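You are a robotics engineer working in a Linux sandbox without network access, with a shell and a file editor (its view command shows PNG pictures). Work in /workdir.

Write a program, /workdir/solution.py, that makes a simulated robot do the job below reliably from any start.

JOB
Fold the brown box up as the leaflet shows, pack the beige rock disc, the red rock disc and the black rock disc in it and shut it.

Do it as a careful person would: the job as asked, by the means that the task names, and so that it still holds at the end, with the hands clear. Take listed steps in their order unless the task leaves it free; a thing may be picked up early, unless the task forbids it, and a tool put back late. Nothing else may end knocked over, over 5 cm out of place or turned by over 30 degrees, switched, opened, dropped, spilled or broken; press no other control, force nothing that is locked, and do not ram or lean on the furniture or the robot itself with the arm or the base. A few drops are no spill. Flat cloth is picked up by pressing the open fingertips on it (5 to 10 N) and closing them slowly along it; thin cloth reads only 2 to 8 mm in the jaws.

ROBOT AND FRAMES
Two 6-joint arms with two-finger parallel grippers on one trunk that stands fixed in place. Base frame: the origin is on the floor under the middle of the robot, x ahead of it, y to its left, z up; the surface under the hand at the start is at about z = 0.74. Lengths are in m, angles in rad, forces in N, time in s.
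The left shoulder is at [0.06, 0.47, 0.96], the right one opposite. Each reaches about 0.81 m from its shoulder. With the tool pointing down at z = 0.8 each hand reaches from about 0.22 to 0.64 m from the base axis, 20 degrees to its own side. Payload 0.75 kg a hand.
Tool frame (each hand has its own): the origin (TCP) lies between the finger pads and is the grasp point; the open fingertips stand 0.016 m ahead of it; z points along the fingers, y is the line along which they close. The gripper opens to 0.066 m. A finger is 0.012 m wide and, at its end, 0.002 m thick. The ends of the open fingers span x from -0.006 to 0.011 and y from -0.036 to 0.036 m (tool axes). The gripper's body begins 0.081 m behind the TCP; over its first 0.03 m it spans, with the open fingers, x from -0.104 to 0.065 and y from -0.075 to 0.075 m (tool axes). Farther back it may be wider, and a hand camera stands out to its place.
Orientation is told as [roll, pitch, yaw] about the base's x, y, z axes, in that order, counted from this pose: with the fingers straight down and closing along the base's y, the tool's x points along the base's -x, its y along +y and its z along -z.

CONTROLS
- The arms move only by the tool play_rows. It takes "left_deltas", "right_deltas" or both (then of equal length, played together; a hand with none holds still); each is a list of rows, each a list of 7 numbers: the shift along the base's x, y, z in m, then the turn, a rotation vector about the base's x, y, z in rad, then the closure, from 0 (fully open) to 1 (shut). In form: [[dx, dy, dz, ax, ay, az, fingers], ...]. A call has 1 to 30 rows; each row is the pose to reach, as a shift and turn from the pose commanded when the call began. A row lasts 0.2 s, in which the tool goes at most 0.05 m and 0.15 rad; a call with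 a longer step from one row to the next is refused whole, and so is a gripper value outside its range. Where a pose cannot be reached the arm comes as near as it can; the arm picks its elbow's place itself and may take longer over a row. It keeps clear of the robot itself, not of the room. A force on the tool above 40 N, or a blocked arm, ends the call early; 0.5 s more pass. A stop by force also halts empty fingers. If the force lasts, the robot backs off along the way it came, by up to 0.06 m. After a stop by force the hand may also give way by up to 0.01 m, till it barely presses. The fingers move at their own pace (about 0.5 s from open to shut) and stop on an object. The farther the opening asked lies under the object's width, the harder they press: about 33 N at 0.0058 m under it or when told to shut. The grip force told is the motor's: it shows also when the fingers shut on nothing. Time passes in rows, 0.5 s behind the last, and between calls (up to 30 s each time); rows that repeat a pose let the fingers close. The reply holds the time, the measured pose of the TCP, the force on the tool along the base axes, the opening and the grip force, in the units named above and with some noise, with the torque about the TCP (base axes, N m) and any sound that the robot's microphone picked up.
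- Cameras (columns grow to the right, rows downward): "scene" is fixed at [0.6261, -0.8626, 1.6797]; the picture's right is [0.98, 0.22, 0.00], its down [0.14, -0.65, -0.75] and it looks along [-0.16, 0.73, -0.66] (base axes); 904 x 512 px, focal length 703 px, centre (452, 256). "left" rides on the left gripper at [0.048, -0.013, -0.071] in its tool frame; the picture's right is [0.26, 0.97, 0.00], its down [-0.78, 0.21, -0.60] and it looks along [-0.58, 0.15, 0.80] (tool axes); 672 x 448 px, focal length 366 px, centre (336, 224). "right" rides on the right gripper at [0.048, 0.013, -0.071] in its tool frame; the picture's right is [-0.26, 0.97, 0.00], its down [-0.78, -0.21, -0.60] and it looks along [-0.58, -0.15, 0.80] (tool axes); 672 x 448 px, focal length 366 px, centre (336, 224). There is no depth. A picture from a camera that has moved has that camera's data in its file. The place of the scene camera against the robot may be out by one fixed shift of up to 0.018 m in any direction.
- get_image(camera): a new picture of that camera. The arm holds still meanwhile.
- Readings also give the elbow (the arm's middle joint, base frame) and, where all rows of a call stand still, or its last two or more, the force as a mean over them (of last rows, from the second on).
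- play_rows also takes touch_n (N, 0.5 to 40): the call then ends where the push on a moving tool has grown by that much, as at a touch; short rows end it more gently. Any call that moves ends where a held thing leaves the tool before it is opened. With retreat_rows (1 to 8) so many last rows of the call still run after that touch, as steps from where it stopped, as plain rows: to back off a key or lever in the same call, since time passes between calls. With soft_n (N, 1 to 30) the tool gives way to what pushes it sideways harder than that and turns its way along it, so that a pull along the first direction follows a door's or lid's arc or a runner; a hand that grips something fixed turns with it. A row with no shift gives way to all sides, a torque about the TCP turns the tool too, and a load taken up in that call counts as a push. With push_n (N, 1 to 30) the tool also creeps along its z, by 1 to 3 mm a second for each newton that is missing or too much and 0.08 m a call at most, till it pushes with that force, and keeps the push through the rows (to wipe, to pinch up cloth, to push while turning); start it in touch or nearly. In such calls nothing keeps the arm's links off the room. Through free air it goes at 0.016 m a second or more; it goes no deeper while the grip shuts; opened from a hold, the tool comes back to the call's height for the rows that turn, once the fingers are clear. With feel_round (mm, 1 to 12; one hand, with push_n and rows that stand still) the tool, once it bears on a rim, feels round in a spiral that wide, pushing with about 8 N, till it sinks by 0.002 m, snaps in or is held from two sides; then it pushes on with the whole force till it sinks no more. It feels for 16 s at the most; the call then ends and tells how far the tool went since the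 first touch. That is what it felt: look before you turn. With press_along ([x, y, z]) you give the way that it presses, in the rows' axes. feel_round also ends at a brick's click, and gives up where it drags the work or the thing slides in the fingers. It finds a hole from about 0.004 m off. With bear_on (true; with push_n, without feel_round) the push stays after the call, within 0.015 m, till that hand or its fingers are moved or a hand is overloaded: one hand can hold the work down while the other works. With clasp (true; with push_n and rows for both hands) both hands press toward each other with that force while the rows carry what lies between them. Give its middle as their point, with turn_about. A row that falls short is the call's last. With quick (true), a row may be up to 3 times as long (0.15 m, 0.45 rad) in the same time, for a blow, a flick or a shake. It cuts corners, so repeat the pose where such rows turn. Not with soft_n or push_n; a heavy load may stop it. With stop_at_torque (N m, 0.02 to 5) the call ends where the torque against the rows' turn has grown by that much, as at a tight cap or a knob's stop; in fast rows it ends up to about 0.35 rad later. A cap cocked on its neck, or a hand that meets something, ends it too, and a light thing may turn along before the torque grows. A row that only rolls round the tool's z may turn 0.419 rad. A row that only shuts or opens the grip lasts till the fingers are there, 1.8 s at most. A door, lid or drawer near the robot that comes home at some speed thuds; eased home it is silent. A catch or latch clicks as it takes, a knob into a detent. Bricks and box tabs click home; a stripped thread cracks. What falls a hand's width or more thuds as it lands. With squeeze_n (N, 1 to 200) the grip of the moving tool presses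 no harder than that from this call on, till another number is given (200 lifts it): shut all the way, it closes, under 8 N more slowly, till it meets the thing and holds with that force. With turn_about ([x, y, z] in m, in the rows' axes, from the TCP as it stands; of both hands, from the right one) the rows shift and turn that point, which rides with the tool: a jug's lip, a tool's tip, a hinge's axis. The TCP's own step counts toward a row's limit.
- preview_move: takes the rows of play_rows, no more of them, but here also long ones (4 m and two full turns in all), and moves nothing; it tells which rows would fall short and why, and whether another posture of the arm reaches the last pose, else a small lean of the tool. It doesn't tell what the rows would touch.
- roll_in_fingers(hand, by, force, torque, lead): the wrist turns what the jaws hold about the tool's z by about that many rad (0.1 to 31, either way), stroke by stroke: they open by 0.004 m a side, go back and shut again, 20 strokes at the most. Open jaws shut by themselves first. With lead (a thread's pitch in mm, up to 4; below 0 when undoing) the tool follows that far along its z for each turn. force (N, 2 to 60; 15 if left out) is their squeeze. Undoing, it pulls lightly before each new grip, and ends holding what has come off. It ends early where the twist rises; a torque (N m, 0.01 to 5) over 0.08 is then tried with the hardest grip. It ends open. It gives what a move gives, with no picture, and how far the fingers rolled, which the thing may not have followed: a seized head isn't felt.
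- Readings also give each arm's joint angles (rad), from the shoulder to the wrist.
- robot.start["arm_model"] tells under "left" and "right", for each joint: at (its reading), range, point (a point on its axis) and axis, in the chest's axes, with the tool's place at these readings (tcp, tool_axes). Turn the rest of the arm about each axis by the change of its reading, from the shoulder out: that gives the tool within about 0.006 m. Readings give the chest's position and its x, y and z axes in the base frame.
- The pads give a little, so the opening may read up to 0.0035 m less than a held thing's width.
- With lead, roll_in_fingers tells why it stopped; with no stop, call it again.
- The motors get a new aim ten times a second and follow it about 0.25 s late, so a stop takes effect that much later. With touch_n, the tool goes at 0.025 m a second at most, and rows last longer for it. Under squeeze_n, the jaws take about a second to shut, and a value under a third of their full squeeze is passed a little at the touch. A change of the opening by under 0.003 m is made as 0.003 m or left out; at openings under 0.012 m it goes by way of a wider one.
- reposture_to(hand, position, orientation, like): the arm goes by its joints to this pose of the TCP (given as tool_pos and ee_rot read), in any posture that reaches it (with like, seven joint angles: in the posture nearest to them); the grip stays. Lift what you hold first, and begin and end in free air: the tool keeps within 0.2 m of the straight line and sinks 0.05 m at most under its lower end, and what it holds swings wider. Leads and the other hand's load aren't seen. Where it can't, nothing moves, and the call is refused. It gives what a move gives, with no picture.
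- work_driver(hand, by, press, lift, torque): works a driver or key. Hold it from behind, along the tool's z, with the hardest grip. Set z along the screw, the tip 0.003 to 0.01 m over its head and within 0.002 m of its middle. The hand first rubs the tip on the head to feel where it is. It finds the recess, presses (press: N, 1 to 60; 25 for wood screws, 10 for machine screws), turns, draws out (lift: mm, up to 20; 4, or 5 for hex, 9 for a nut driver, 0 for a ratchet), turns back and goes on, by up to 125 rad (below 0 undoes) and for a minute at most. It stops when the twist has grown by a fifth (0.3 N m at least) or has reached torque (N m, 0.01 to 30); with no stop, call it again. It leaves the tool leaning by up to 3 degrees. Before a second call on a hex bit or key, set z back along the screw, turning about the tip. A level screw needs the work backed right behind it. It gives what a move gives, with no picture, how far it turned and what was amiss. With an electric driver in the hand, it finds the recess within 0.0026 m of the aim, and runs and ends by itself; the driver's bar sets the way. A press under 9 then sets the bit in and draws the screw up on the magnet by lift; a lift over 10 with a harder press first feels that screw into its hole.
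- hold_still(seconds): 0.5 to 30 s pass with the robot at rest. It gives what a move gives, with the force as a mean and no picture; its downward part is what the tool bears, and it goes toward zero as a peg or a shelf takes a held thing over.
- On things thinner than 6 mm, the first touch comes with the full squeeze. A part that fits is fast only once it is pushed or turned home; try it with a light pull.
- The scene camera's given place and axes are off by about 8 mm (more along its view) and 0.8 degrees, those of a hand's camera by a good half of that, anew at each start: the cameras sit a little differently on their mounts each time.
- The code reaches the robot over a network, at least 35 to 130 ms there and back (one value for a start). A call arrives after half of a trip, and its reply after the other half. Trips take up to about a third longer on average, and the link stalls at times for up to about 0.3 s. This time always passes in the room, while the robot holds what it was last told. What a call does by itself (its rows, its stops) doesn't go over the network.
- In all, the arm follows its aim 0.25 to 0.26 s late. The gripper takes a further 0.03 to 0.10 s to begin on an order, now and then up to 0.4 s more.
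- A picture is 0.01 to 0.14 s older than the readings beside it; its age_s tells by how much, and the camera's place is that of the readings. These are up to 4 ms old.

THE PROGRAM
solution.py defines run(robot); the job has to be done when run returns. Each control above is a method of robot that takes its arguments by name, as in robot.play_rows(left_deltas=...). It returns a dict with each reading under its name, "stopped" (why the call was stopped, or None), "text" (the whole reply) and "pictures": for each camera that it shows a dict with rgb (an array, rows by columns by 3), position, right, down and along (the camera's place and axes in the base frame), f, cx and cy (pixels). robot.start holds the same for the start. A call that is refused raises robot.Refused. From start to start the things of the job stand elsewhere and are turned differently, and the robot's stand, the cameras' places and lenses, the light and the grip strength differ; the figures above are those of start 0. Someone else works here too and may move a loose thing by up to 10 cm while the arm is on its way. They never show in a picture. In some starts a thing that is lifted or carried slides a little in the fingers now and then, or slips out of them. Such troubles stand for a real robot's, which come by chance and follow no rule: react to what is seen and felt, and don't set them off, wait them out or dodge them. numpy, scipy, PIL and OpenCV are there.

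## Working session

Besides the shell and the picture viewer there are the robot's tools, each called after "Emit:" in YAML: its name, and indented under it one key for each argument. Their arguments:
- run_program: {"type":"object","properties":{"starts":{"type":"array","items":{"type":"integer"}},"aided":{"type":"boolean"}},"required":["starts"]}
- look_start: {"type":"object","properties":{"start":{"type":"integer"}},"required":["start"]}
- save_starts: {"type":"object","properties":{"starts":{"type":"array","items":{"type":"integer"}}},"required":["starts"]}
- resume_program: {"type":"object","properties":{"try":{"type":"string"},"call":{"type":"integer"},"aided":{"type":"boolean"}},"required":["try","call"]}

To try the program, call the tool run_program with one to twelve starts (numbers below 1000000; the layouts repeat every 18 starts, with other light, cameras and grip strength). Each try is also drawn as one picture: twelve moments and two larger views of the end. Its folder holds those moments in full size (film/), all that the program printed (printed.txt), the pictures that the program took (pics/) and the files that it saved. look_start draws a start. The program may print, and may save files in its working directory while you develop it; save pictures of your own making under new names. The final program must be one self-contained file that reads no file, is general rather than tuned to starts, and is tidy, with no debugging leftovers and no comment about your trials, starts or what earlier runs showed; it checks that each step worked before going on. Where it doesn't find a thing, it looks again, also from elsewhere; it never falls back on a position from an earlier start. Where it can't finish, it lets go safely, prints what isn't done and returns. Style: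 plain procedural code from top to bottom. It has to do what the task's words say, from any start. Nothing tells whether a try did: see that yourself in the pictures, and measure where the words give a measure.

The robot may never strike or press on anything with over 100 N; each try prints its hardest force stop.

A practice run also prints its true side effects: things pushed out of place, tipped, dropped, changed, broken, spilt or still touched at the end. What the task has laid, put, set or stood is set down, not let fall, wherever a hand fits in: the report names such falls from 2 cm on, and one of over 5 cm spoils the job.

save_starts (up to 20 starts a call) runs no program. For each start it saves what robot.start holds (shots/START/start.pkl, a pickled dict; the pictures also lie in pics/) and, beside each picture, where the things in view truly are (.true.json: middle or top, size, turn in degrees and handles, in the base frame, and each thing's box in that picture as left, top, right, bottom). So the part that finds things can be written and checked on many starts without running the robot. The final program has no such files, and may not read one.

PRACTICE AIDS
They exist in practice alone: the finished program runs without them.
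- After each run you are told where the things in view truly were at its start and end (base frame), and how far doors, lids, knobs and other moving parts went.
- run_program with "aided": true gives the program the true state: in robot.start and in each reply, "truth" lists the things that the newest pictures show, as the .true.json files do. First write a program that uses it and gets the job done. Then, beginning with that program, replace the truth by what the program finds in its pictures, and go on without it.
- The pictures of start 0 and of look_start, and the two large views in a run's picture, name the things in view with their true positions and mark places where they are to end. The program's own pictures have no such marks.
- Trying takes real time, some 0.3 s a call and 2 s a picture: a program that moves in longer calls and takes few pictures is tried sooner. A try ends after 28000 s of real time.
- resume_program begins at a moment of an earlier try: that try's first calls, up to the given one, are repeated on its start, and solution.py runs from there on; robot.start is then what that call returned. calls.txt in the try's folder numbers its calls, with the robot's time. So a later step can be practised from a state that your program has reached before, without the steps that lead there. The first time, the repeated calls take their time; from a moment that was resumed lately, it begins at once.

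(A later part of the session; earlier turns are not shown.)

```bash
cd /workdir; wc -l src/*; cat src/0_head.py src/1_arm.py
```

```text
   92 src/0_head.py
  110 src/1_arm.py
   82 src/2_box.py
  260 src/3_sight.py
  200 src/4_look.py
  182 src/5_move.py
  533 src/6_fold.py
  277 src/7_pack.py
 1736 total
"""Folds the brown mailer box, packs the three rock discs into it and shuts it.

Places on the box are told in its own frame, in mm and degrees: the origin lies on the table under the middle of
the base, X runs to the right side wall and Y toward the lid. A hinge reads 0 when flat and 90 when folded.
Card springs back by about two fifths, so every hinge is bent well past the angle at which it has to stay.
Poses in the base frame are pairs of a position (m) and a rotation matrix.
"""
import re
from itertools import product

import cv2
import numpy as np
from scipy.optimize import least_squares
from scipy.spatial.transform import Rotation

HANDS = ('left', 'right')
OTHER = {'left': 'right', 'right': 'left'}
SIDE = {'left': 1, 'right': -1}
UP = np.array([0., 0., 1.])
TABLE = 0.74
S = {}


class Trouble(Exception):
    """A step did not go as planned."""


# ---------------------------------------------------------------- small geometry

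def sin(degrees):
    return np.sin(np.radians(degrees))


def cos(degrees):
    return np.cos(np.radians(degrees))


def unit(v):
    return np.asarray(v, float) / np.linalg.norm(v)


def turn(axis, angle):
    """Rotation by angle (rad) about a unit axis."""
    K = np.array([[0, -axis[2], axis[1]], [axis[2], 0, -axis[0]], [-axis[1], axis[0], 0]])
    return np.eye(3) + np.sin(angle) * K + (1 - np.cos(angle)) * K @ K


def from_rotvec(w):
    return Rotation.from_rotvec(w).as_matrix()


def to_rotvec(R):
    return Rotation.from_matrix(R).as_rotvec()


def axes(z, y):
    """Tool axes with the fingers along z that close along y."""
    z = unit(z)
    y = unit(np.asarray(y, float) - z * np.dot(y, z))
    return np.c_[np.cross(y, z), y, z]


def heading(azimuth):
    return np.array([cos(azimuth), sin(azimuth), 0])


def lean(azimuth, tilt):
    """Direction of fingers that point down, with their tips swung out toward the azimuth."""
    return heading(azimuth) * sin(tilt) - UP * cos(tilt)


def blend(keys, steps):
    """Straight runs through the key rows, in which no column changes by more than its step."""
    keys = np.array(keys, float)
    rows = [keys[0]]
    for a, b in zip(keys[:-1], keys[1:]):
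        n = max(1, int(np.ceil((abs(b - a) / steps).max() - 1e-9)))
        rows += [a + (b - a) * k / n for k in range(1, n + 1)]
    return rows


def between(a, b, step, swing=0.09, least=1):
    """Poses on the straight way from a (left out) to b."""
    d, w = b[0] - a[0], to_rotvec(b[1] @ a[1].T)
    n = int(max(least, np.ceil(np.linalg.norm(d) / step), np.ceil(np.linalg.norm(w) / swing)))
    return [(a[0] + d * k / n, from_rotvec(w * k / n) @ a[1]) for k in range(1, n + 1)]


def shifted(pose, by):
    return pose[0] + by, pose[1]


# ---------------------------------------------------------------- the arms

DOWN = np.diag([-1., 1., -1.])
TOOL_AT_ZERO = np.array([[0, 0, 1.], [0, 1, 0], [-1, 0, 0]])
JOINT_ZERO = np.array([0, 0, np.pi / 2, 0, 0, 0])
JOINT_RANGE = np.array([[-3.05, 3.05], [-1.815, 1.2217], [0.035, 3.106], [-3.05, 3.05], [-1.8326, 2.199], [-3.05, 3.05]])
JOINT_POINTS = np.array([[0.06, 0.47, 0.912], [0.06, 0.47, 0.96], [0.1196, 0.47, 1.26], [0.3196, 0.47, 1.26],
                         [0.4195, 0.47, 1.26], [0.5242, 0.47, 1.26], [0.6193, 0.47, 1.26]])
FRICTION = np.array([2, 13.5, 5.5, 2.5, 2.5, 2]) * 1e-3     # rad by which each joint trails its command
GIVE = np.array([0, 3, 1.8, 12, 6, 70]) * 1e-3              # rad of sag for each N m of the arm's weight
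STIFFNESS = np.array([57, 265, 227, 50, 55, 25.])           # N m / rad
TIP = np.array([0.003, 0, 0.016])
OPEN = 66.
PARK = {'left': (np.array([0.33, 0.38, 1.05]), DOWN), 'right': (np.array([0.33, -0.38, 1.05]), DOWN)}

# The hand as corner points and as balls (x, y, distance behind the fingertips[, radius]).
HULL = np.array([(a * (0.008 + 0.022 * k), b * (0.021 + 0.029 * k), 0.095 * k)
                 for k in np.linspace(0, 1, 9) for a in (1, -1) for b in (1, -1)]
                + [(x, y, d) for d in (0.092, 0.116) for x in (0.018, -0.018) for y in np.linspace(-0.072, 0.072, 5)]
                + [(-0.103, y, d) for y in (-0.024, 0.024) for d in (0.124, 0.15)]
                + [(0.054, y, d) for y in (-0.02, 0.02) for d in (0.094, 0.12)])
BALLS = np.array([(0, b * y, d, r) for b in (1, -1) for y, d, r in ((0.033, 0.003, 0.004), (0.036, 0.03, 0.013))]
                 + [(x, y, 0.062, 0.015) for y in (0.04, -0.04) for x in (-0.013, 0.013)]
                 + [(x, y, 0.11, 0.018) for x in (-0.012, 0.012) for y in (-0.06, -0.02, 0.02, 0.06)]
                 + [(-0.085, 0, 0.135, 0.036), (-0.05, 0, 0.15, 0.025), (0.05, 0, 0.1, 0.022), (0, 0, 0.15, 0.036),
                    (0, 0, 0.18, 0.04), (0, 0, 0.216, 0.045)])


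def forward(hand, q):
    """TCP position and axes, and a point on and the direction of each joint's axis."""
    s = SIDE[hand]
    home = JOINT_POINTS * [1, s, 1]
    R, t, points, directions = np.eye(3), np.zeros(3), [], []
    for point, axis, angle in zip(home, ([0, 0, -s], [0, 1, 0], [0, 1, 0], [-s, 0, 0], [0, 1, 0], [-s, 0, 0]),
                                  q - JOINT_ZERO):
        points.append(R @ point + t)
        directions.append(R @ axis)
        Q = turn(directions[-1], angle)
        R, t = Q @ R, Q @ (t - points[-1]) + points[-1]
    return R @ home[6] + t, R @ TOOL_AT_ZERO, np.array(points), np.array(directions)


def inverse(hand, pose):
    """Joint angles for a TCP pose, and the least reserve to a limit (below 0: out of reach)."""
    s = SIDE[hand]
    upper, fore, offset = 0.30586, 0.2999, np.arctan2(0.0596, 0.3)
    wrist = pose[0] - 0.1998 * pose[1][:, 2] - JOINT_POINTS[1] * [1, s, 1]
    azimuth, span = np.arctan2(wrist[1], wrist[0]), np.linalg.norm(wrist)
    d = np.clip(span, 0.05, upper + fore - 1e-4)
    shoulder = (np.pi / 2 - np.arctan2(wrist[2], np.hypot(*wrist[:2])) - offset
                - np.arccos((upper ** 2 + d ** 2 - fore ** 2) / (2 * upper * d)))
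    elbow = np.pi + offset - np.arccos((upper ** 2 + fore ** 2 - d ** 2) / (2 * upper * fore))
    M = (turn(UP, azimuth) @ turn([0, 1, 0], shoulder + elbow - np.pi / 2)).T @ pose[1] @ TOOL_AT_ZERO.T
    q = np.array([-s * azimuth, shoulder, elbow, -s * np.arctan2(M[1, 0], -M[2, 0]),
                  np.arccos(np.clip(M[0, 0], -1, 1)), -s * np.arctan2(M[0, 1], M[0, 2])])
    return q, min((q - JOINT_RANGE[:, 0]).min(), (JOINT_RANGE[:, 1] - q).min(), (upper + fore - span) * 10)


def sag(hand, q):
    """How far the arm's weight bends each joint."""
    _, R, P, A = forward(hand, q)
    masses = ((1, 0.79, 0.3 * P[1] + 0.7 * P[2]), (2, 0.32, 0.45 * P[2] + 0.55 * P[3]), (3, 0.41, (P[3] + P[4]) / 2),
              (4, 0.115, P[4] + 0.047 * R[:, 2]), (5, 0.6, P[4] + 0.11 * R[:, 2] - 0.01 * R[:, 0]))
    torque = np.zeros(6)
    for j, mass, centre in masses:
        torque[:j + 1] += (np.cross(centre - P[:j + 1], -9.81 * mass * UP) * A[:j + 1]).sum(1)
    return torque * GIVE


def joints(hand):
    return np.array(S['reading'][hand + '_joint angles'])[[0, 1, 3, 4, 5, 6]]


def tool(hand):
    """Where the hand truly is."""
    return forward(hand, joints(hand) + S['calibration'][hand][:6])[:2]


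def opening(hand):
    return S['reading'][hand + '_grip_width'] * 1e3


def on_hand(pose, points):
    return pose[0] + np.c_[points[:, :2], TIP[2] - points[:, 2]] @ pose[1].T


def arm_balls(hand, pose):
    P = forward(hand, inverse(hand, pose)[0])[2]
    forearm = P[4] + (P[2] - P[4]) * np.array([[0.25], [0.5], [0.75], [1]])
    return np.vstack([on_hand(pose, BALLS), forearm]), np.r_[BALLS[:, 3], [0.04] * 4]


def gap(hand, pose, other_pose):
    """Free space between the two arms."""
    (a, ra), (b, rb) = arm_balls(hand, pose), arm_balls(OTHER[hand], other_pose)
    return (np.linalg.norm(a[:, None] - b, axis=2) - ra[:, None] - rb).min()


def reserves(hand, pose):
    """Distance of a pose from the joint limits, the stretched wrist and the robot's own deck; 1 is plenty."""
    q, limit = inverse(hand, pose)
    P = on_hand(pose, HULL)
    off_deck = np.maximum(np.maximum(0.780 - P[:, 2], P[:, 2] - 0.837), 0)
    return limit / 0.06, (q[4] - 0.12) / 0.15, (2.7 - abs(q[3])) / 0.3, (P[:, 0] + 5 * off_deck - 0.1786).min() / 0.02


def room(hand, pose):
    return min(*reserves(hand, pose), 0.3 + gap(hand, pose, S['aim'][OTHER[hand]]) / 0.025)
```

```bash
cd /workdir; cat src/6_fold.py
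```

```text
# ---------------------------------------------------------------- holding and shifting the box

def astride(point, outward, tilt, finger, s, psi):
    """Pose with a fingertip on a point and the jaws closing in the upright plane along outward.

    The hand leans inward by tilt and sideways by psi; s tells which finger is the outer one.
    """
    outward = np.array(outward, float)
    across = outward * cos(tilt) + UP * sin(tilt)
    return at(point, turn(across, np.radians(psi)) @ axes(outward * sin(tilt) - UP * cos(tilt), s * across), s * finger)


def at_side(side, out, y, z, tilt, finger, s, psi):
    """The same across a side wall's hinge, so far outside it."""
    return astride([-SIDE[side] * (96.5 + out), y, z], [-SIDE[side], 0, 0], tilt, finger, s, psi)


def either_way(leans):
    return [(s, psi) for s in (1, -1) for psi in leans]


def swung(pose, y, angle):
    """A pose turned about the line along X that lies on the table at y."""
    Q, point = turn(box_axes()[:, 0], np.radians(angle)), from_box([0, y, 0])
    return point + Q @ (pose[0] - point), Q @ pose[1]


def riding(pose, place):
    """The poses of a hand that takes the box along to another place."""
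    n = int(np.linalg.norm((place - S['place']) * [1, 1, 0.15]) / 0.008) + 2
    stops = [S['place'] + (place - S['place']) * k for k in np.linspace(0, 1, n)]
    return [(from_box(to_box(pose[0]), stop), box_axes(stop) @ box_axes().T @ pose[1]) for stop in stops]


def hold(hand, point, leans, width, force):
    """Holds the card down on the table with both fingertips, leaning by the first (azimuth, tilt) that leaves room."""
    def pose(s, k, up=0):
        return at([*point, CARD + up], axes(lean(*leans[k]), s * heading(leans[k][0] + 90)))

    way = choose(hand, either_way(range(len(leans))), lambda s, k: [pose(s, k), pose(s, k, 50)], lambda s, k: 0.2 * k)
    travel(hand, pose(*way, 12), width, 75)
    trim(hand)
    press(hand, pose(*way), force)


def carry(place):
    """Takes a standing side wall with the left hand and slides the box to a place; the hand keeps hold."""
    def pose(side, s, psi, r=21):
        angle = S['folds'][side]
        return at_side(side, r * cos(angle), 0, HALF + 1 + r * sin(angle), angle - 90, 0, s, psi)

    high = max(box_height() + 35, 90)
    way = choose('left', [(side, *way) for side in HANDS if S['folds'][side] > 50 for way in either_way(range(-30, 31, 10))],
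                 lambda *way: [raised(pose(*way, 60), high - 40), pose(*way, 60)] + riding(pose(*way), place)[::2],
                 lambda side, s, psi: 0.02 * abs(psi) + (side == 'right') + 0.2 * max(15 - clearance([pose(side, s, psi)]), 0))
    travel('left', pose(*way, 60), 30, high)
    move('left', pose(*way))
    if not 0.8 < grip('left', 30) < 9:
        raise Trouble('the side wall is not in the jaws')
    path = riding(pose(*way), place)
    drive({'left': path + path[-1:]})
    S['place'] = place


def drag(place):
    """Slides the flat blank to a place, with the left hand's fingertips pressed on its base. That cannot turn it."""
    def pose(azimuth, tilt, s, up=0):
        return at([0, 30, CARD + up], axes(lean(azimuth, tilt), s * heading(azimuth + 90)))

    way = choose('left', [(azimuth, tilt, s) for azimuth in range(0, 360, 45) for tilt in (0, 20) for s in (1, -1)],
                 lambda *way: [pose(*way, 50)] + riding(pose(*way), place)[::3], lambda azimuth, tilt, s: 0.02 * tilt)
    travel('left', pose(*way, 12), OPEN)
    trim('left')
    press('left', pose(*way), 14)
    path, push = riding(pose(*way), place), 14 * (0.4 * unit(to_box(from_box([0, 0, 0], place))) - UP)
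    drive({'left': [row(stop, None, push) for stop in path + path[-1:]] + [row(path[-1], None, 10)] * 2})
    S['place'] = place


def holding(hand):
    return tip(hand)[2] < 20


def settle(work):
    """Brings the box to where the arms can do a piece of work."""
    for _ in range(3):
        place = work_place(work)
        if np.allclose(place, S['place']):
            return
        park('right')
        if has_handle():
            carry(place)
            lift('left', 70, 30)
        else:
            drag(place)
            lift('left', 70)
        look()


def pin_corner():
    """Sees to it that the right hand holds the flat blank where the left can raise its left side."""
    if not holding('right') or spare('first side', S['place'])[0] < 0:
        settle('first side')
    if not holding('right'):
        hold('right', (100, -75), [(140, 30), (120, 30), (100, 35), (140, 20), (120, 20), (105, 45)], 44, 14)


def pin_blank():
    """Sees to it that the right hand holds the blank where the left can work on it."""
    if not holding('right') or spare('ears', S['place'])[0] < 0:
        settle('ears')
    if not holding('right'):
        park('left')
        hold('right', (15, -125), [(115, 48)], 50, 12)


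# ---------------------------------------------------------------- side walls and ears

SIDE_HEIGHT = 43.3
# At the left, near the shoulder, the joints' friction adds much to the reading that the force stop goes by.
BITE_PUSH = {'left': (18, 18, 16), 'right': (19, 24, 24)}


def side_edge(angle):
    """The outer corner of a side wall's edge: how far outside its hinge, and how high over the base."""
    return np.array([SIDE_HEIGHT * cos(angle) + HALF * sin(angle), SIDE_HEIGHT * sin(angle) - HALF * cos(angle) - HALF])


def biting(side, tilt, width, s, psi, up=0):
    """Pose with the inner fingertip on the base, so placed that the open jaws span the side wall's edge."""
    inside = min(61 - side_edge(S['folds'][side])[0], 47)
    return at_side(side, -inside - 1, 0, CARD + 3 * abs(sin(psi)) + up, tilt, -width / 2 - 1 - (tilt > 0), s, psi)


def bite_stroke(start, inside):
    """Wall angle, lean and opening along a bite. The edge clings to the outer pad; a steep wall is then pushed over."""
    stroke, height = [], max(side_edge(start)[1], 0)
    for angle in np.arange(start, 140, 0.5):
        edge = side_edge(angle) + [inside, 0]
        tilt = np.degrees(np.arctan2(edge[1], edge[0]) - np.arcsin(min(1, height / np.linalg.norm(edge))))
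        if start > 36:
            tilt = np.clip(tilt, 37 * (angle - start) / (105 - start), 37)
        if tilt > 37:
            break
        width = edge @ [cos(tilt), sin(tilt)] if angle < 90 + tilt else (
            (inside * sin(angle) + HALF * cos(angle) + HALF) / sin(angle - tilt))
        stroke.append((angle, tilt, width))
    keys = stroke[:1]
    for key in stroke[1:-1]:
        if key[1] - keys[-1][1] > min(2.6, 0.8 + 0.4 * len(keys)) or keys[-1][2] - key[2] > 1.5:
            keys.append(key)
    return keys + stroke[-1:]


def bite_side(side, harder):
    """With one fingertip standing on the base, the other pad takes the wall's edge and rocks it further up.

    At a flat wall both fingertips rub as the jaws close, so they close harder then, and the arm pushes inward as well.
    harder (N) is added to the squeeze.
    """
    start = S['folds'][side]
    flat, steep, reach = start < 6, start > 36, side_edge(start)[0]
    pushes = np.array(BITE_PUSH[side]) - 1.5 * min(S['tries'], 3) * (side == 'left')
    first, load, span = -3 if flat else 1, pushes[0] - 3 * flat, min(61, 47 + reach)

    def rocked(tilt, width, jaws, force, inward=0):
        return row(biting(side, tilt, min(width, OPEN), s, psi), min(jaws, OPEN), np.array([SIDE[side] * inward, 0, -force]),
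                   -s * width / 2)

    s, psi = choose('left', either_way(range(-25, 26, 5)), lambda *way: [biting(side, t, 60, *way) for t in (-3, 12, 24, 37)],
                    lambda s, psi: 0.03 * abs(psi))
    travel('left', biting(side, first, OPEN, s, psi, 10 + side_edge(start)[1]), OPEN, 70)
    trim('left')
    press('left', biting(side, first, OPEN, s, psi), load, -s * OPEN / 2)
    jaws = span - (15 if flat else 8)
    drive({'left': [rocked(first, span, jaws, load)] * 6}, 13 + harder if flat else 5 + harder / 2)
    stroke = bite_stroke(start, span - reach + np.clip(opening('left') - span + (1.5 if flat else 0.7), -5, 4))
    keys = [(tilt, width, min(jaws, width - 4) if flat else width - (1.5 if steep else 6),
             np.interp(tilt, [0, 20, 37], pushes), flat * np.interp(tilt, [8, 20], [4 + harder / 2, 0])) for _, tilt, width in stroke]
    drive({'left': [rocked(*key) for key in keys[:1] + keys + keys[-1:] * 2]}, 11 if steep else None)
    rest, slack = 0.58 * (stroke[-1][0] - 12), np.clip(opening('left') - stroke[-1][2], -6, 3) + 2
    back = [(tilt, width + slack) for angle, tilt, width in stroke[::-1] if angle > rest - 4][::2]
    drive({'left': [rocked(*keys[-1][:3], 7)] * 2 + [rocked(tilt, width, width, 7) for tilt, width in back]
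           + [rocked(back[-1][0], width, width, 4) for width in back[-1][1] + np.array([4, 8, 12])]})
    lift('left', 60)
    look({side: rest})


def stand_side(side, pin):
    misses = 0
    for _ in range(10):
        start = S['folds'][side]
        if start > 58:
            return
        pin()
        bite_side(side, (0, 6, 3, 8)[misses % 4])
        misses = misses + 1 if S['folds'][side] < start + 3 else 0
    raise Trouble(f'the {side} side does not come up')


def crease_side(side, force):
    """The outer finger takes the standing wall over to the inside and presses it down there for a while."""
    def pose(angle, s, psi, out=0, up=0):
        r = np.interp(angle, [75, 136], [28, 34])
        return at_side(side, r * cos(angle) + HALF * sin(angle) + out, 0,
                       HALF + r * sin(angle) - HALF * cos(angle) + 3 * abs(sin(psi)) + up, 0, OPEN / 2, s, psi)

    start = min(S['folds'][side], 88)
    s, psi = choose('left', either_way(range(-25, 26, 5)),
                    lambda *way: [pose(start, *way, 14, 30), pose(start, *way, 14), pose(151, *way)], lambda s, psi: 0.03 * abs(psi))
    travel('left', pose(start, s, psi, 14, 10), OPEN)
    trim('left')
    drive({'left': [pose(start, s, psi, out) for out in (13, 7)] + [pose(a, s, psi) for a, in blend([[start], [136]], 5.5)]
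           + [row(pose(136 + 15 * k, s, psi), None, force * k, s * OPEN / 2) for k in (0.25, 0.5, 0.75, 1, 1)]})
    wait(10)
    drive({'left': [pose(a, s, psi) for a in np.linspace(151, 100, 7)] + [pose(100, s, psi, 12, up) for up in (5, 25, 50)]})
    look({side: 90, side + ' front ear': -20, side + ' back ear': -20})


def roll_ear(side, end):
    """Takes an ear by its faces and rolls it in as far as the finger between it and the wall allows."""
    name, sx, sy = f'{side} {end} ear', -SIDE[side], 1 if end == 'back' else -1
    start, wall = S['folds'][name], S['folds'][side]

    def pose(angle, s, slant, up=0):
        R, t = folded({side: np.interp(angle, [0, 40], [wall, 87]), name: angle})[name]
        Q = folded({side: 88, name: angle})[name][0]
        return at(R @ [sx * 120.5, sy * 89.3, 0] + t + UP * up, axes(Q @ [-sx * cos(slant), sy * sin(slant), 0], s * Q[:, 2]))

    way = choose('left', either_way((-10, 0, 10, 20)),
                 lambda *way: [pose(start, *way, 40)] + [pose(a, *way) for a in np.linspace(start, 158, 7)],
                 lambda s, slant: 0.017 * abs(slant))
    travel('left', pose(start, *way, 35), 36)
    trim('left')
    move('left', pose(start, *way))
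    if 0.8 < grip('left', 16) < 9:
        drive({'left': [pose(a, *way) for a, in blend([[start], [158], [158]], 8)]})
        wait(2)
        drive({'left': [pose(a, *way) for a, in blend([[158], [84]], 8)]})
        start = 82
    lift('left', 60, 24)
    look({name: start})


def tuck_ear(side, end, goal):
    """With one finger outside the wall, the other draws the rolled ear on, nearly flat against the wall."""
    name, sy = f'{side} {end} ear', 1 if end == 'back' else -1

    def jaws(y, inner, outer, s, psi, z=19):
        return row(at_side(side, inner, sy * (58.3 + y), z, 0, (inner - outer) / 2, s, psi), outer - inner)

    keys = [(16 + 48 * cos(S['folds'][name] - 6) / sin(S['folds'][name] - 6), -35, 15), (2, -35, 14), (-10, -35, 11),
            (-20, -31, 5), (-30, -23, 2), (-35, 42 * sin(goal) / cos(goal) - HALF, HALF)]
    back = [(-35, -18, 2), (-35, -26, 3), (-35, -34, 4), (-36, -42, 5), (-38, -49, 6), (-40, -55, 8)]
    way = choose('left', either_way(range(-15, 16, 5)),
                 lambda *way: [jaws(*keys[k], *way, z) for k in (0, 1, -1) for z in (19, 60)], lambda s, psi: 0.03 * abs(psi))
    travel('left', jaws(*keys[0], *way, 55)[:2], 50, 70)
    trim('left')
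    drive({'left': [jaws(*keys[0], *way, z) for z in (42, 30)] + [jaws(*key, *way) for key in blend(keys + keys[-1:] * 5, 7)]
           + [jaws(*key, *way) for key in back] + [jaws(*back[-1], *way, z) for z in (19, 30, 45, 60, 80)]})
    look({name: 88})


def fold_sides():
    look({side: S['folds'][side] for side in HANDS})
    stand_side('left', pin_corner)
    park('right')
    stand_side('right', pin_blank)
    for side in HANDS:
        for force in (15, 19, 23):
            if S['folds'][side] < 87:
                stand_side(side, pin_blank)
                pin_blank()
                crease_side(side, force)
        if S['folds'][side] < 84:
            raise Trouble(f'the {side} side does not stay up')


def fold_ears():
    for end in ('back', 'front'):
        for side in HANDS:
            name, goal = f'{side} {end} ear', 168 if end == 'back' else 164
            for _ in range(5):
                if S['folds'][name] < 84:
                    pin_blank()
                if S['folds'][name] < 60:
                    roll_ear(side, end)
                elif S['folds'][name] < 84:
                    tuck_ear(side, end, goal)
                    goal = min(goal + 3, 172)
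            if S['folds'][name] < 80:
                raise Trouble(f'the {name} does not stay in')
    lift('right')


# ---------------------------------------------------------------- the front wall

def front_jaws(y, z, tilt, width, force=0, x=22):
    """Row for the right hand across the front wall, told by its lower, outer fingertip."""
    return row(astride([x, y, z], [0, 1, 0], tilt, -width / 2, 1, 27), width, force)


def front_stroke(keys, squeeze=None):
    drive({'right': [front_jaws(*key) for key in blend([(*key, 0)[:5] for key in keys + keys[-1:]], [4, 4, 2.5, 6, 6])]}, squeeze)


def raise_front():
    """The left hand tips the box up for one finger of the right to get under its front, which that then lifts."""
    carry(work_place('front'))
    look(free=False)
    grasp = S['aim']['left']
    tipping = [shifted(swung(grasp, 252, -5 * k), UP * 0.004 * k) for k in (0, 0.25, 0.5, 0.75, 1)]
    drive({'left': tipping + tipping[-1:]})
    travel('right', front_jaws(-180, 16, 50, 60)[:2], 60)
    trim('right')
    front_stroke([(-180, 16, 50, 60), (-165, 12, 50, 60), (-145, 9, 50, 60)], 20)
    drive({'left': tipping[::-1] + tipping[:1]})
    lift('left', 70, 30)
    look()
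    hold_floor()
    front_stroke([(-146, 7, 50, 60), (-143, 14, 50, 56), (-135, 28, 50, 45), (-125, 41, 48, 35), (-113, 53, 45, 26),
                  (-99, 63, 42, 26), (-84, 70, 40, 26), (-70, 73, 38, 26), (-90, 66, 42, 26), (-112, 52, 45, 26),
                  (-135, 36, 45, 26), (-150, 25, 45, 26), (-172, 38, 45, 26), (-190, 30, 45, 26)])
    look({'front': 30, 'top': 0, 'inner': 0}, False)
    if S['folds']['front'] < 20:
        raise Trouble('the front did not come up')


def hold_floor():
    hold('left', (-10, 24), [(-80, 25)], 34, 14)


def front_way():
    """The keys that take the inner wall down: if it is still flat, if it has sprung open again, or if it stands."""
    rolled = S['folds']['top'] + S['folds']['inner']
    if rolled < 45:
        return [(-190, 30, 45, 26), (-170, 20, 45, 0), (-140, 18, 47, 0), (-127, 30, 47, 0), (-130, 33.5, 46, 20),
                (-143, 21, 45, 55), (-133, 23, 45, 62), (-117, 26, 45, 64), (-100, 26, 45, 64), (-86, 23, 45, 64),
                (-75, 20, 43, 62), (-66.5, 12, 44, 59), (-62.8, 11, 38, 53), (-62.8, 11, 25, 45), (-62.8, 11, 14.5, 36)]
    if rolled < 150:
        return [(-130, 26, 45, 64), (-84, 26, 45, 64), (-66, 26, 45, 56), (-63, 21, 40, 46), (-63, 16, 25, 38),
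                (-62.8, 11, 14.5, 34)]
    return [(-80, 62, 2, 56), (-80, 14, 2, 56)]


def roll_front():
    """One finger rolls the inner wall over the raised front, while the other stands the front up."""
    front_stroke(front_way() + [(-62.8, 11, 6.5, 26)], 12)
    wait(5)
    front_stroke([(-62.8, 11, 6.5, 26), (-67, 12, 2, 38, 3)], 200)


def click_front():
    """Squeezes the inner wall's foot against the front, and draws it down until its tabs click into their slots."""
    front_stroke([(-67, 12, 2, 38, 3), (-67, 4, 0, 38, 10), (-62.5, 4, 0, 29, 6), (-62.5, 4, 0, 14, 4)])
    for attempt in range(4):
        front_stroke([(-62.5, 4, 0, 14, 4), (-58, 4, 0, 0, 2)], 200)
        wait(1)
        if not 6 < opening('right') < 13:
            break
        front_stroke([(-62.5, 4, 0, 8), (-64.5, 5, 0, 15), (-64.5, 18, 0, 15, -3), (-62, 14, 0, 8),
                      (-62, 9, 0, 8, 12 + 2 * attempt)], 12 + 2 * attempt)
        if S['clicks'] >= 2:
            break
    front_stroke([(-64, 9, 0, 14), (-75, 9, 0, 33), (-75, 9, 0, 33), (-75, 60, 0, 33)], 200)
    if S['clicks'] < 2:
        raise Trouble('the tabs did not click')


def fold_front():
    if S['clicks'] < 2:
        if S['folds']['front'] < 20:
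            raise_front()
        else:
            settle('front')
            hold_floor()
            travel('right', front_jaws(*front_way()[0])[:2], 56)
            trim('right')
        roll_front()
        click_front()
        park('left')
    S['folds'].update(dict.fromkeys(['left', 'right', 'left front ear', 'right front ear', 'front', 'top', 'inner'], 90))
    S['loose'] = []
    look(free=False)
    travel('right', front_jaws(-57, 58, 0, 0)[:2], 0, 60)
    trim('right')
    press('right', front_jaws(-57, 46, 0, 0)[:2], 15)
    lift('right', 20)


# ---------------------------------------------------------------- back wall, lid wings and flap

def on_wing(side, s, slant, back, lid, wing, up=0):
    name, sx = side + ' wing', -SIDE[side]
    z = np.array([-sx * sin(slant), -cos(slant), 0])
    return on_panel(name, {'back': back, 'lid': lid, name: wing}, np.array([sx * 109, 183, 0]) - z * up, z, [0, 0, s])


def roll_wing(side, s, slant, back, lid, start, goal):
    """Rolls a wing that is in the left hand's jaws, and lets it go."""
    rest = 0.55 * (goal - 11)
    drive({'left': [on_wing(side, s, slant, back, lid, a) for a, in blend([[start], [goal], [goal]], 7)]})
    wait(3)
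    drive({'left': [on_wing(side, s, slant, back, lid, a) for a, in blend([[goal], [rest], [rest]], 8)]})
    drive({'left': [row(on_wing(side, s, slant, back, lid, rest, up), 24) for up in (0, 0, 0, 10, 25, 45, 70, 90)]})
    look({side + ' wing': rest, 'back': back - 2, 'lid': lid - 8})


def take_front():
    travel('right', front_jaws(-72, 58, 0, 28)[:2], 28, 60)
    trim('right')
    move('right', front_jaws(-72, 12, 0, 28)[:2])
    if not 6 < grip('right', 25) < 12:
        raise Trouble('the front wall is not in the jaws')


def raise_lid():
    """Tips the box forward to get at the left wing, and by it folds the back wall and the lid; then rolls the wing."""
    bends = [(45, 0), (91, 0), (40, 65), (45, 30)]
    s, = choose('left', [(1,), (-1,)], lambda s: [swung(on_wing('left', s, 25, 0, 0, 0, up), -62.8, 45) for up in (45, 0)]
                + [on_wing('left', s, 25, *key) for key in blend([(*b, 0) for b in bends] + [(45, 30, 135), (45, 30, 65)], 10)])
    grasp, flat = tool('right'), on_wing('left', s, 25, 0, 0, 0)
    drive({'right': [swung(grasp, -62.8, a) for a, in blend([[0], [45], [45]], 4)]})
    travel('left', swung(on_wing('left', s, 25, 0, 0, 0, 45), -62.8, 45), 46, 250)
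    trim('left')
    move('left', swung(flat, -62.8, 45))
    caught = 0.8 < grip('left', 25) < 9
    tilts = [a for a, in blend([[45], [0], [0]], 3)]
    lowering = {'right': [swung(grasp, -62.8, a) for a in tilts] + [row(grasp, None, force) for force in (5, 10)]}
    if not caught:
        drive({'left': [row(swung(on_wing('left', s, 25, 0, 0, 0, up), -62.8, 45), 46) for up in (0, 0, 0, 20, 45)]})
        drive(lowering)
        raise Trouble('the left wing is not in the jaws')
    drive({**lowering, 'left': [swung(on_wing('left', s, 25, 45 - a, 0, 0), -62.8, a) for a in tilts]})
    for a, b, seconds in zip(bends, bends[1:], (4, 3, 0.5)):
        drive({'left': [on_wing('left', s, 25, *key, 0) for key in blend([a, b, b], 5)]})
        wait(seconds)
    roll_wing('left', s, 25, *bends[-1], 0, 135)


def take_wing(side):
    slant, goal = (25, 135) if side == 'left' else (10, 120)
    folds = S['folds']['back'], S['folds']['lid']
    start = S['folds'][side + ' wing']
    s, = choose('left', [(1,), (-1,)], lambda s: [on_wing(side, s, slant, *folds, *key)
                                                  for key in blend([(start, 50), (start, 0), (goal, 0), (65, 0), (65, 90)], 15)])
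    travel('left', on_wing(side, s, slant, *folds, start, 45), 40, 185)
    trim('left')
    move('left', on_wing(side, s, slant, *folds, start))
    if not 0.8 < grip('left', 25) < 9:
        raise Trouble(f'the {side} wing is not in the jaws')
    roll_wing(side, s, slant, *folds, start, goal)


def tuck_wing(side, goal):
    """With one finger behind the lid, the other draws the rolled wing on, nearly flat against the lid."""
    name, sx = side + ' wing', -SIDE[side]

    def jaws(x, inner, outer, s, psi, up=0):
        return row(on_panel('lid', S['folds'], [sx * (92.6 + x), 182 + up, (inner + outer) / 2],
                            [sx * sin(psi), -cos(psi), 0], [0, 0, s]), inner - outer)

    keys = [(20 + 34 * cos(S['folds'][name] - 5), 22, -14), (4, 25, -11), (-6, 25, -6), (-15, 22, -3), (-23, 15, -HALF),
            (-26, HALF - 31 * sin(goal) / cos(goal), -HALF)]
    back = [(-25, 12, -2), (-26, 20, -3), (-28, 30, -5), (-30, 42, -10)]
    way = choose('left', either_way(range(-10, 11, 5)),
                 lambda *way: [jaws(*key, *way, up) for key in (keys[0], keys[-1], back[-1]) for up in (0, 85)],
                 lambda s, psi: 0.03 * abs(psi))
    travel('left', jaws(*keys[0], *way, 40)[:2], 36, 185)
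    trim('left')
    drive({'left': [jaws(*keys[0], *way, up) for up in (25, 10)] + [jaws(*key, *way) for key in blend(keys + keys[-1:] * 8, 5)]
           + [jaws(*key, *way) for key in back] + [jaws(*back[-1], *way, up) for up in (0, 15, 35, 60, 85)]})
    look({name: 90})


def fold_wing(side):
    name, goal = side + ' wing', 168
    for _ in range(5):
        if S['folds'][name] < 45:
            take_wing(side)
        elif S['folds'][name] < 84:
            tuck_wing(side, goal)
            goal = 171
    if S['folds'][name] < 82:
        raise Trouble(f'the {name} does not stay in')


def roll_flap(goal):
    """Rolls the flap only so far that it will still spring against the front wall, which keeps the lid shut."""
    start = S['folds']['back'], S['folds']['lid'], S['folds']['flap']

    def pose(s, back, lid, flap, r=18):
        return on_panel('flap', {'back': back, 'lid': lid, 'flap': flap}, [-10, 218 + r, 0], [sin(15), -cos(15), 0], [0, 0, s])

    end = 24, 20, 0.55 * (goal - 14)
    keys = blend([start, (8, 3, 60), (8, 3, goal), (8, 3, goal), end, end], 5.5)
    s, = choose('left', [(1,), (-1,)], lambda s: [pose(s, *start, 63)] + [pose(s, *key) for key in keys] + [pose(s, *end, 68)])
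    travel('left', pose(s, *start, 63), 40, 200)
    trim('left')
    move('left', pose(s, *start))
    if not 0.8 < grip('left', 25) < 9:
        raise Trouble('the flap is not in the jaws')
    drive({'left': [pose(s, *key) for key in keys] + [row(pose(s, *end, r), 26) for r in (18, 18, 18, 28, 43, 68)]})
    look({'back': 18, 'lid': 22, 'flap': end[2]})


def fold_back():
    if S['folds']['left wing'] < 84:
        settle('front')
        take_front()
        if S['folds']['back'] + S['folds']['lid'] < 25:
            raise_lid()
        else:
            drive({'right': [row(S['aim']['right'], None, force) for force in (5, 10)]})
        fold_wing('left')
        lift('right', 70, 30)
        look()


def fold_lid():
    settle('lid')
    park('left')
    hold('right', (30, 4), [(112, 31)], 64, 20)
    fold_wing('right')
    for goal in (130, 135, 140):
        if S['folds']['flap'] < 52:
            roll_flap(goal)
    if S['folds']['flap'] < 52:
        raise Trouble('the flap does not stay bent')
    lift('right')
    park('left')
```

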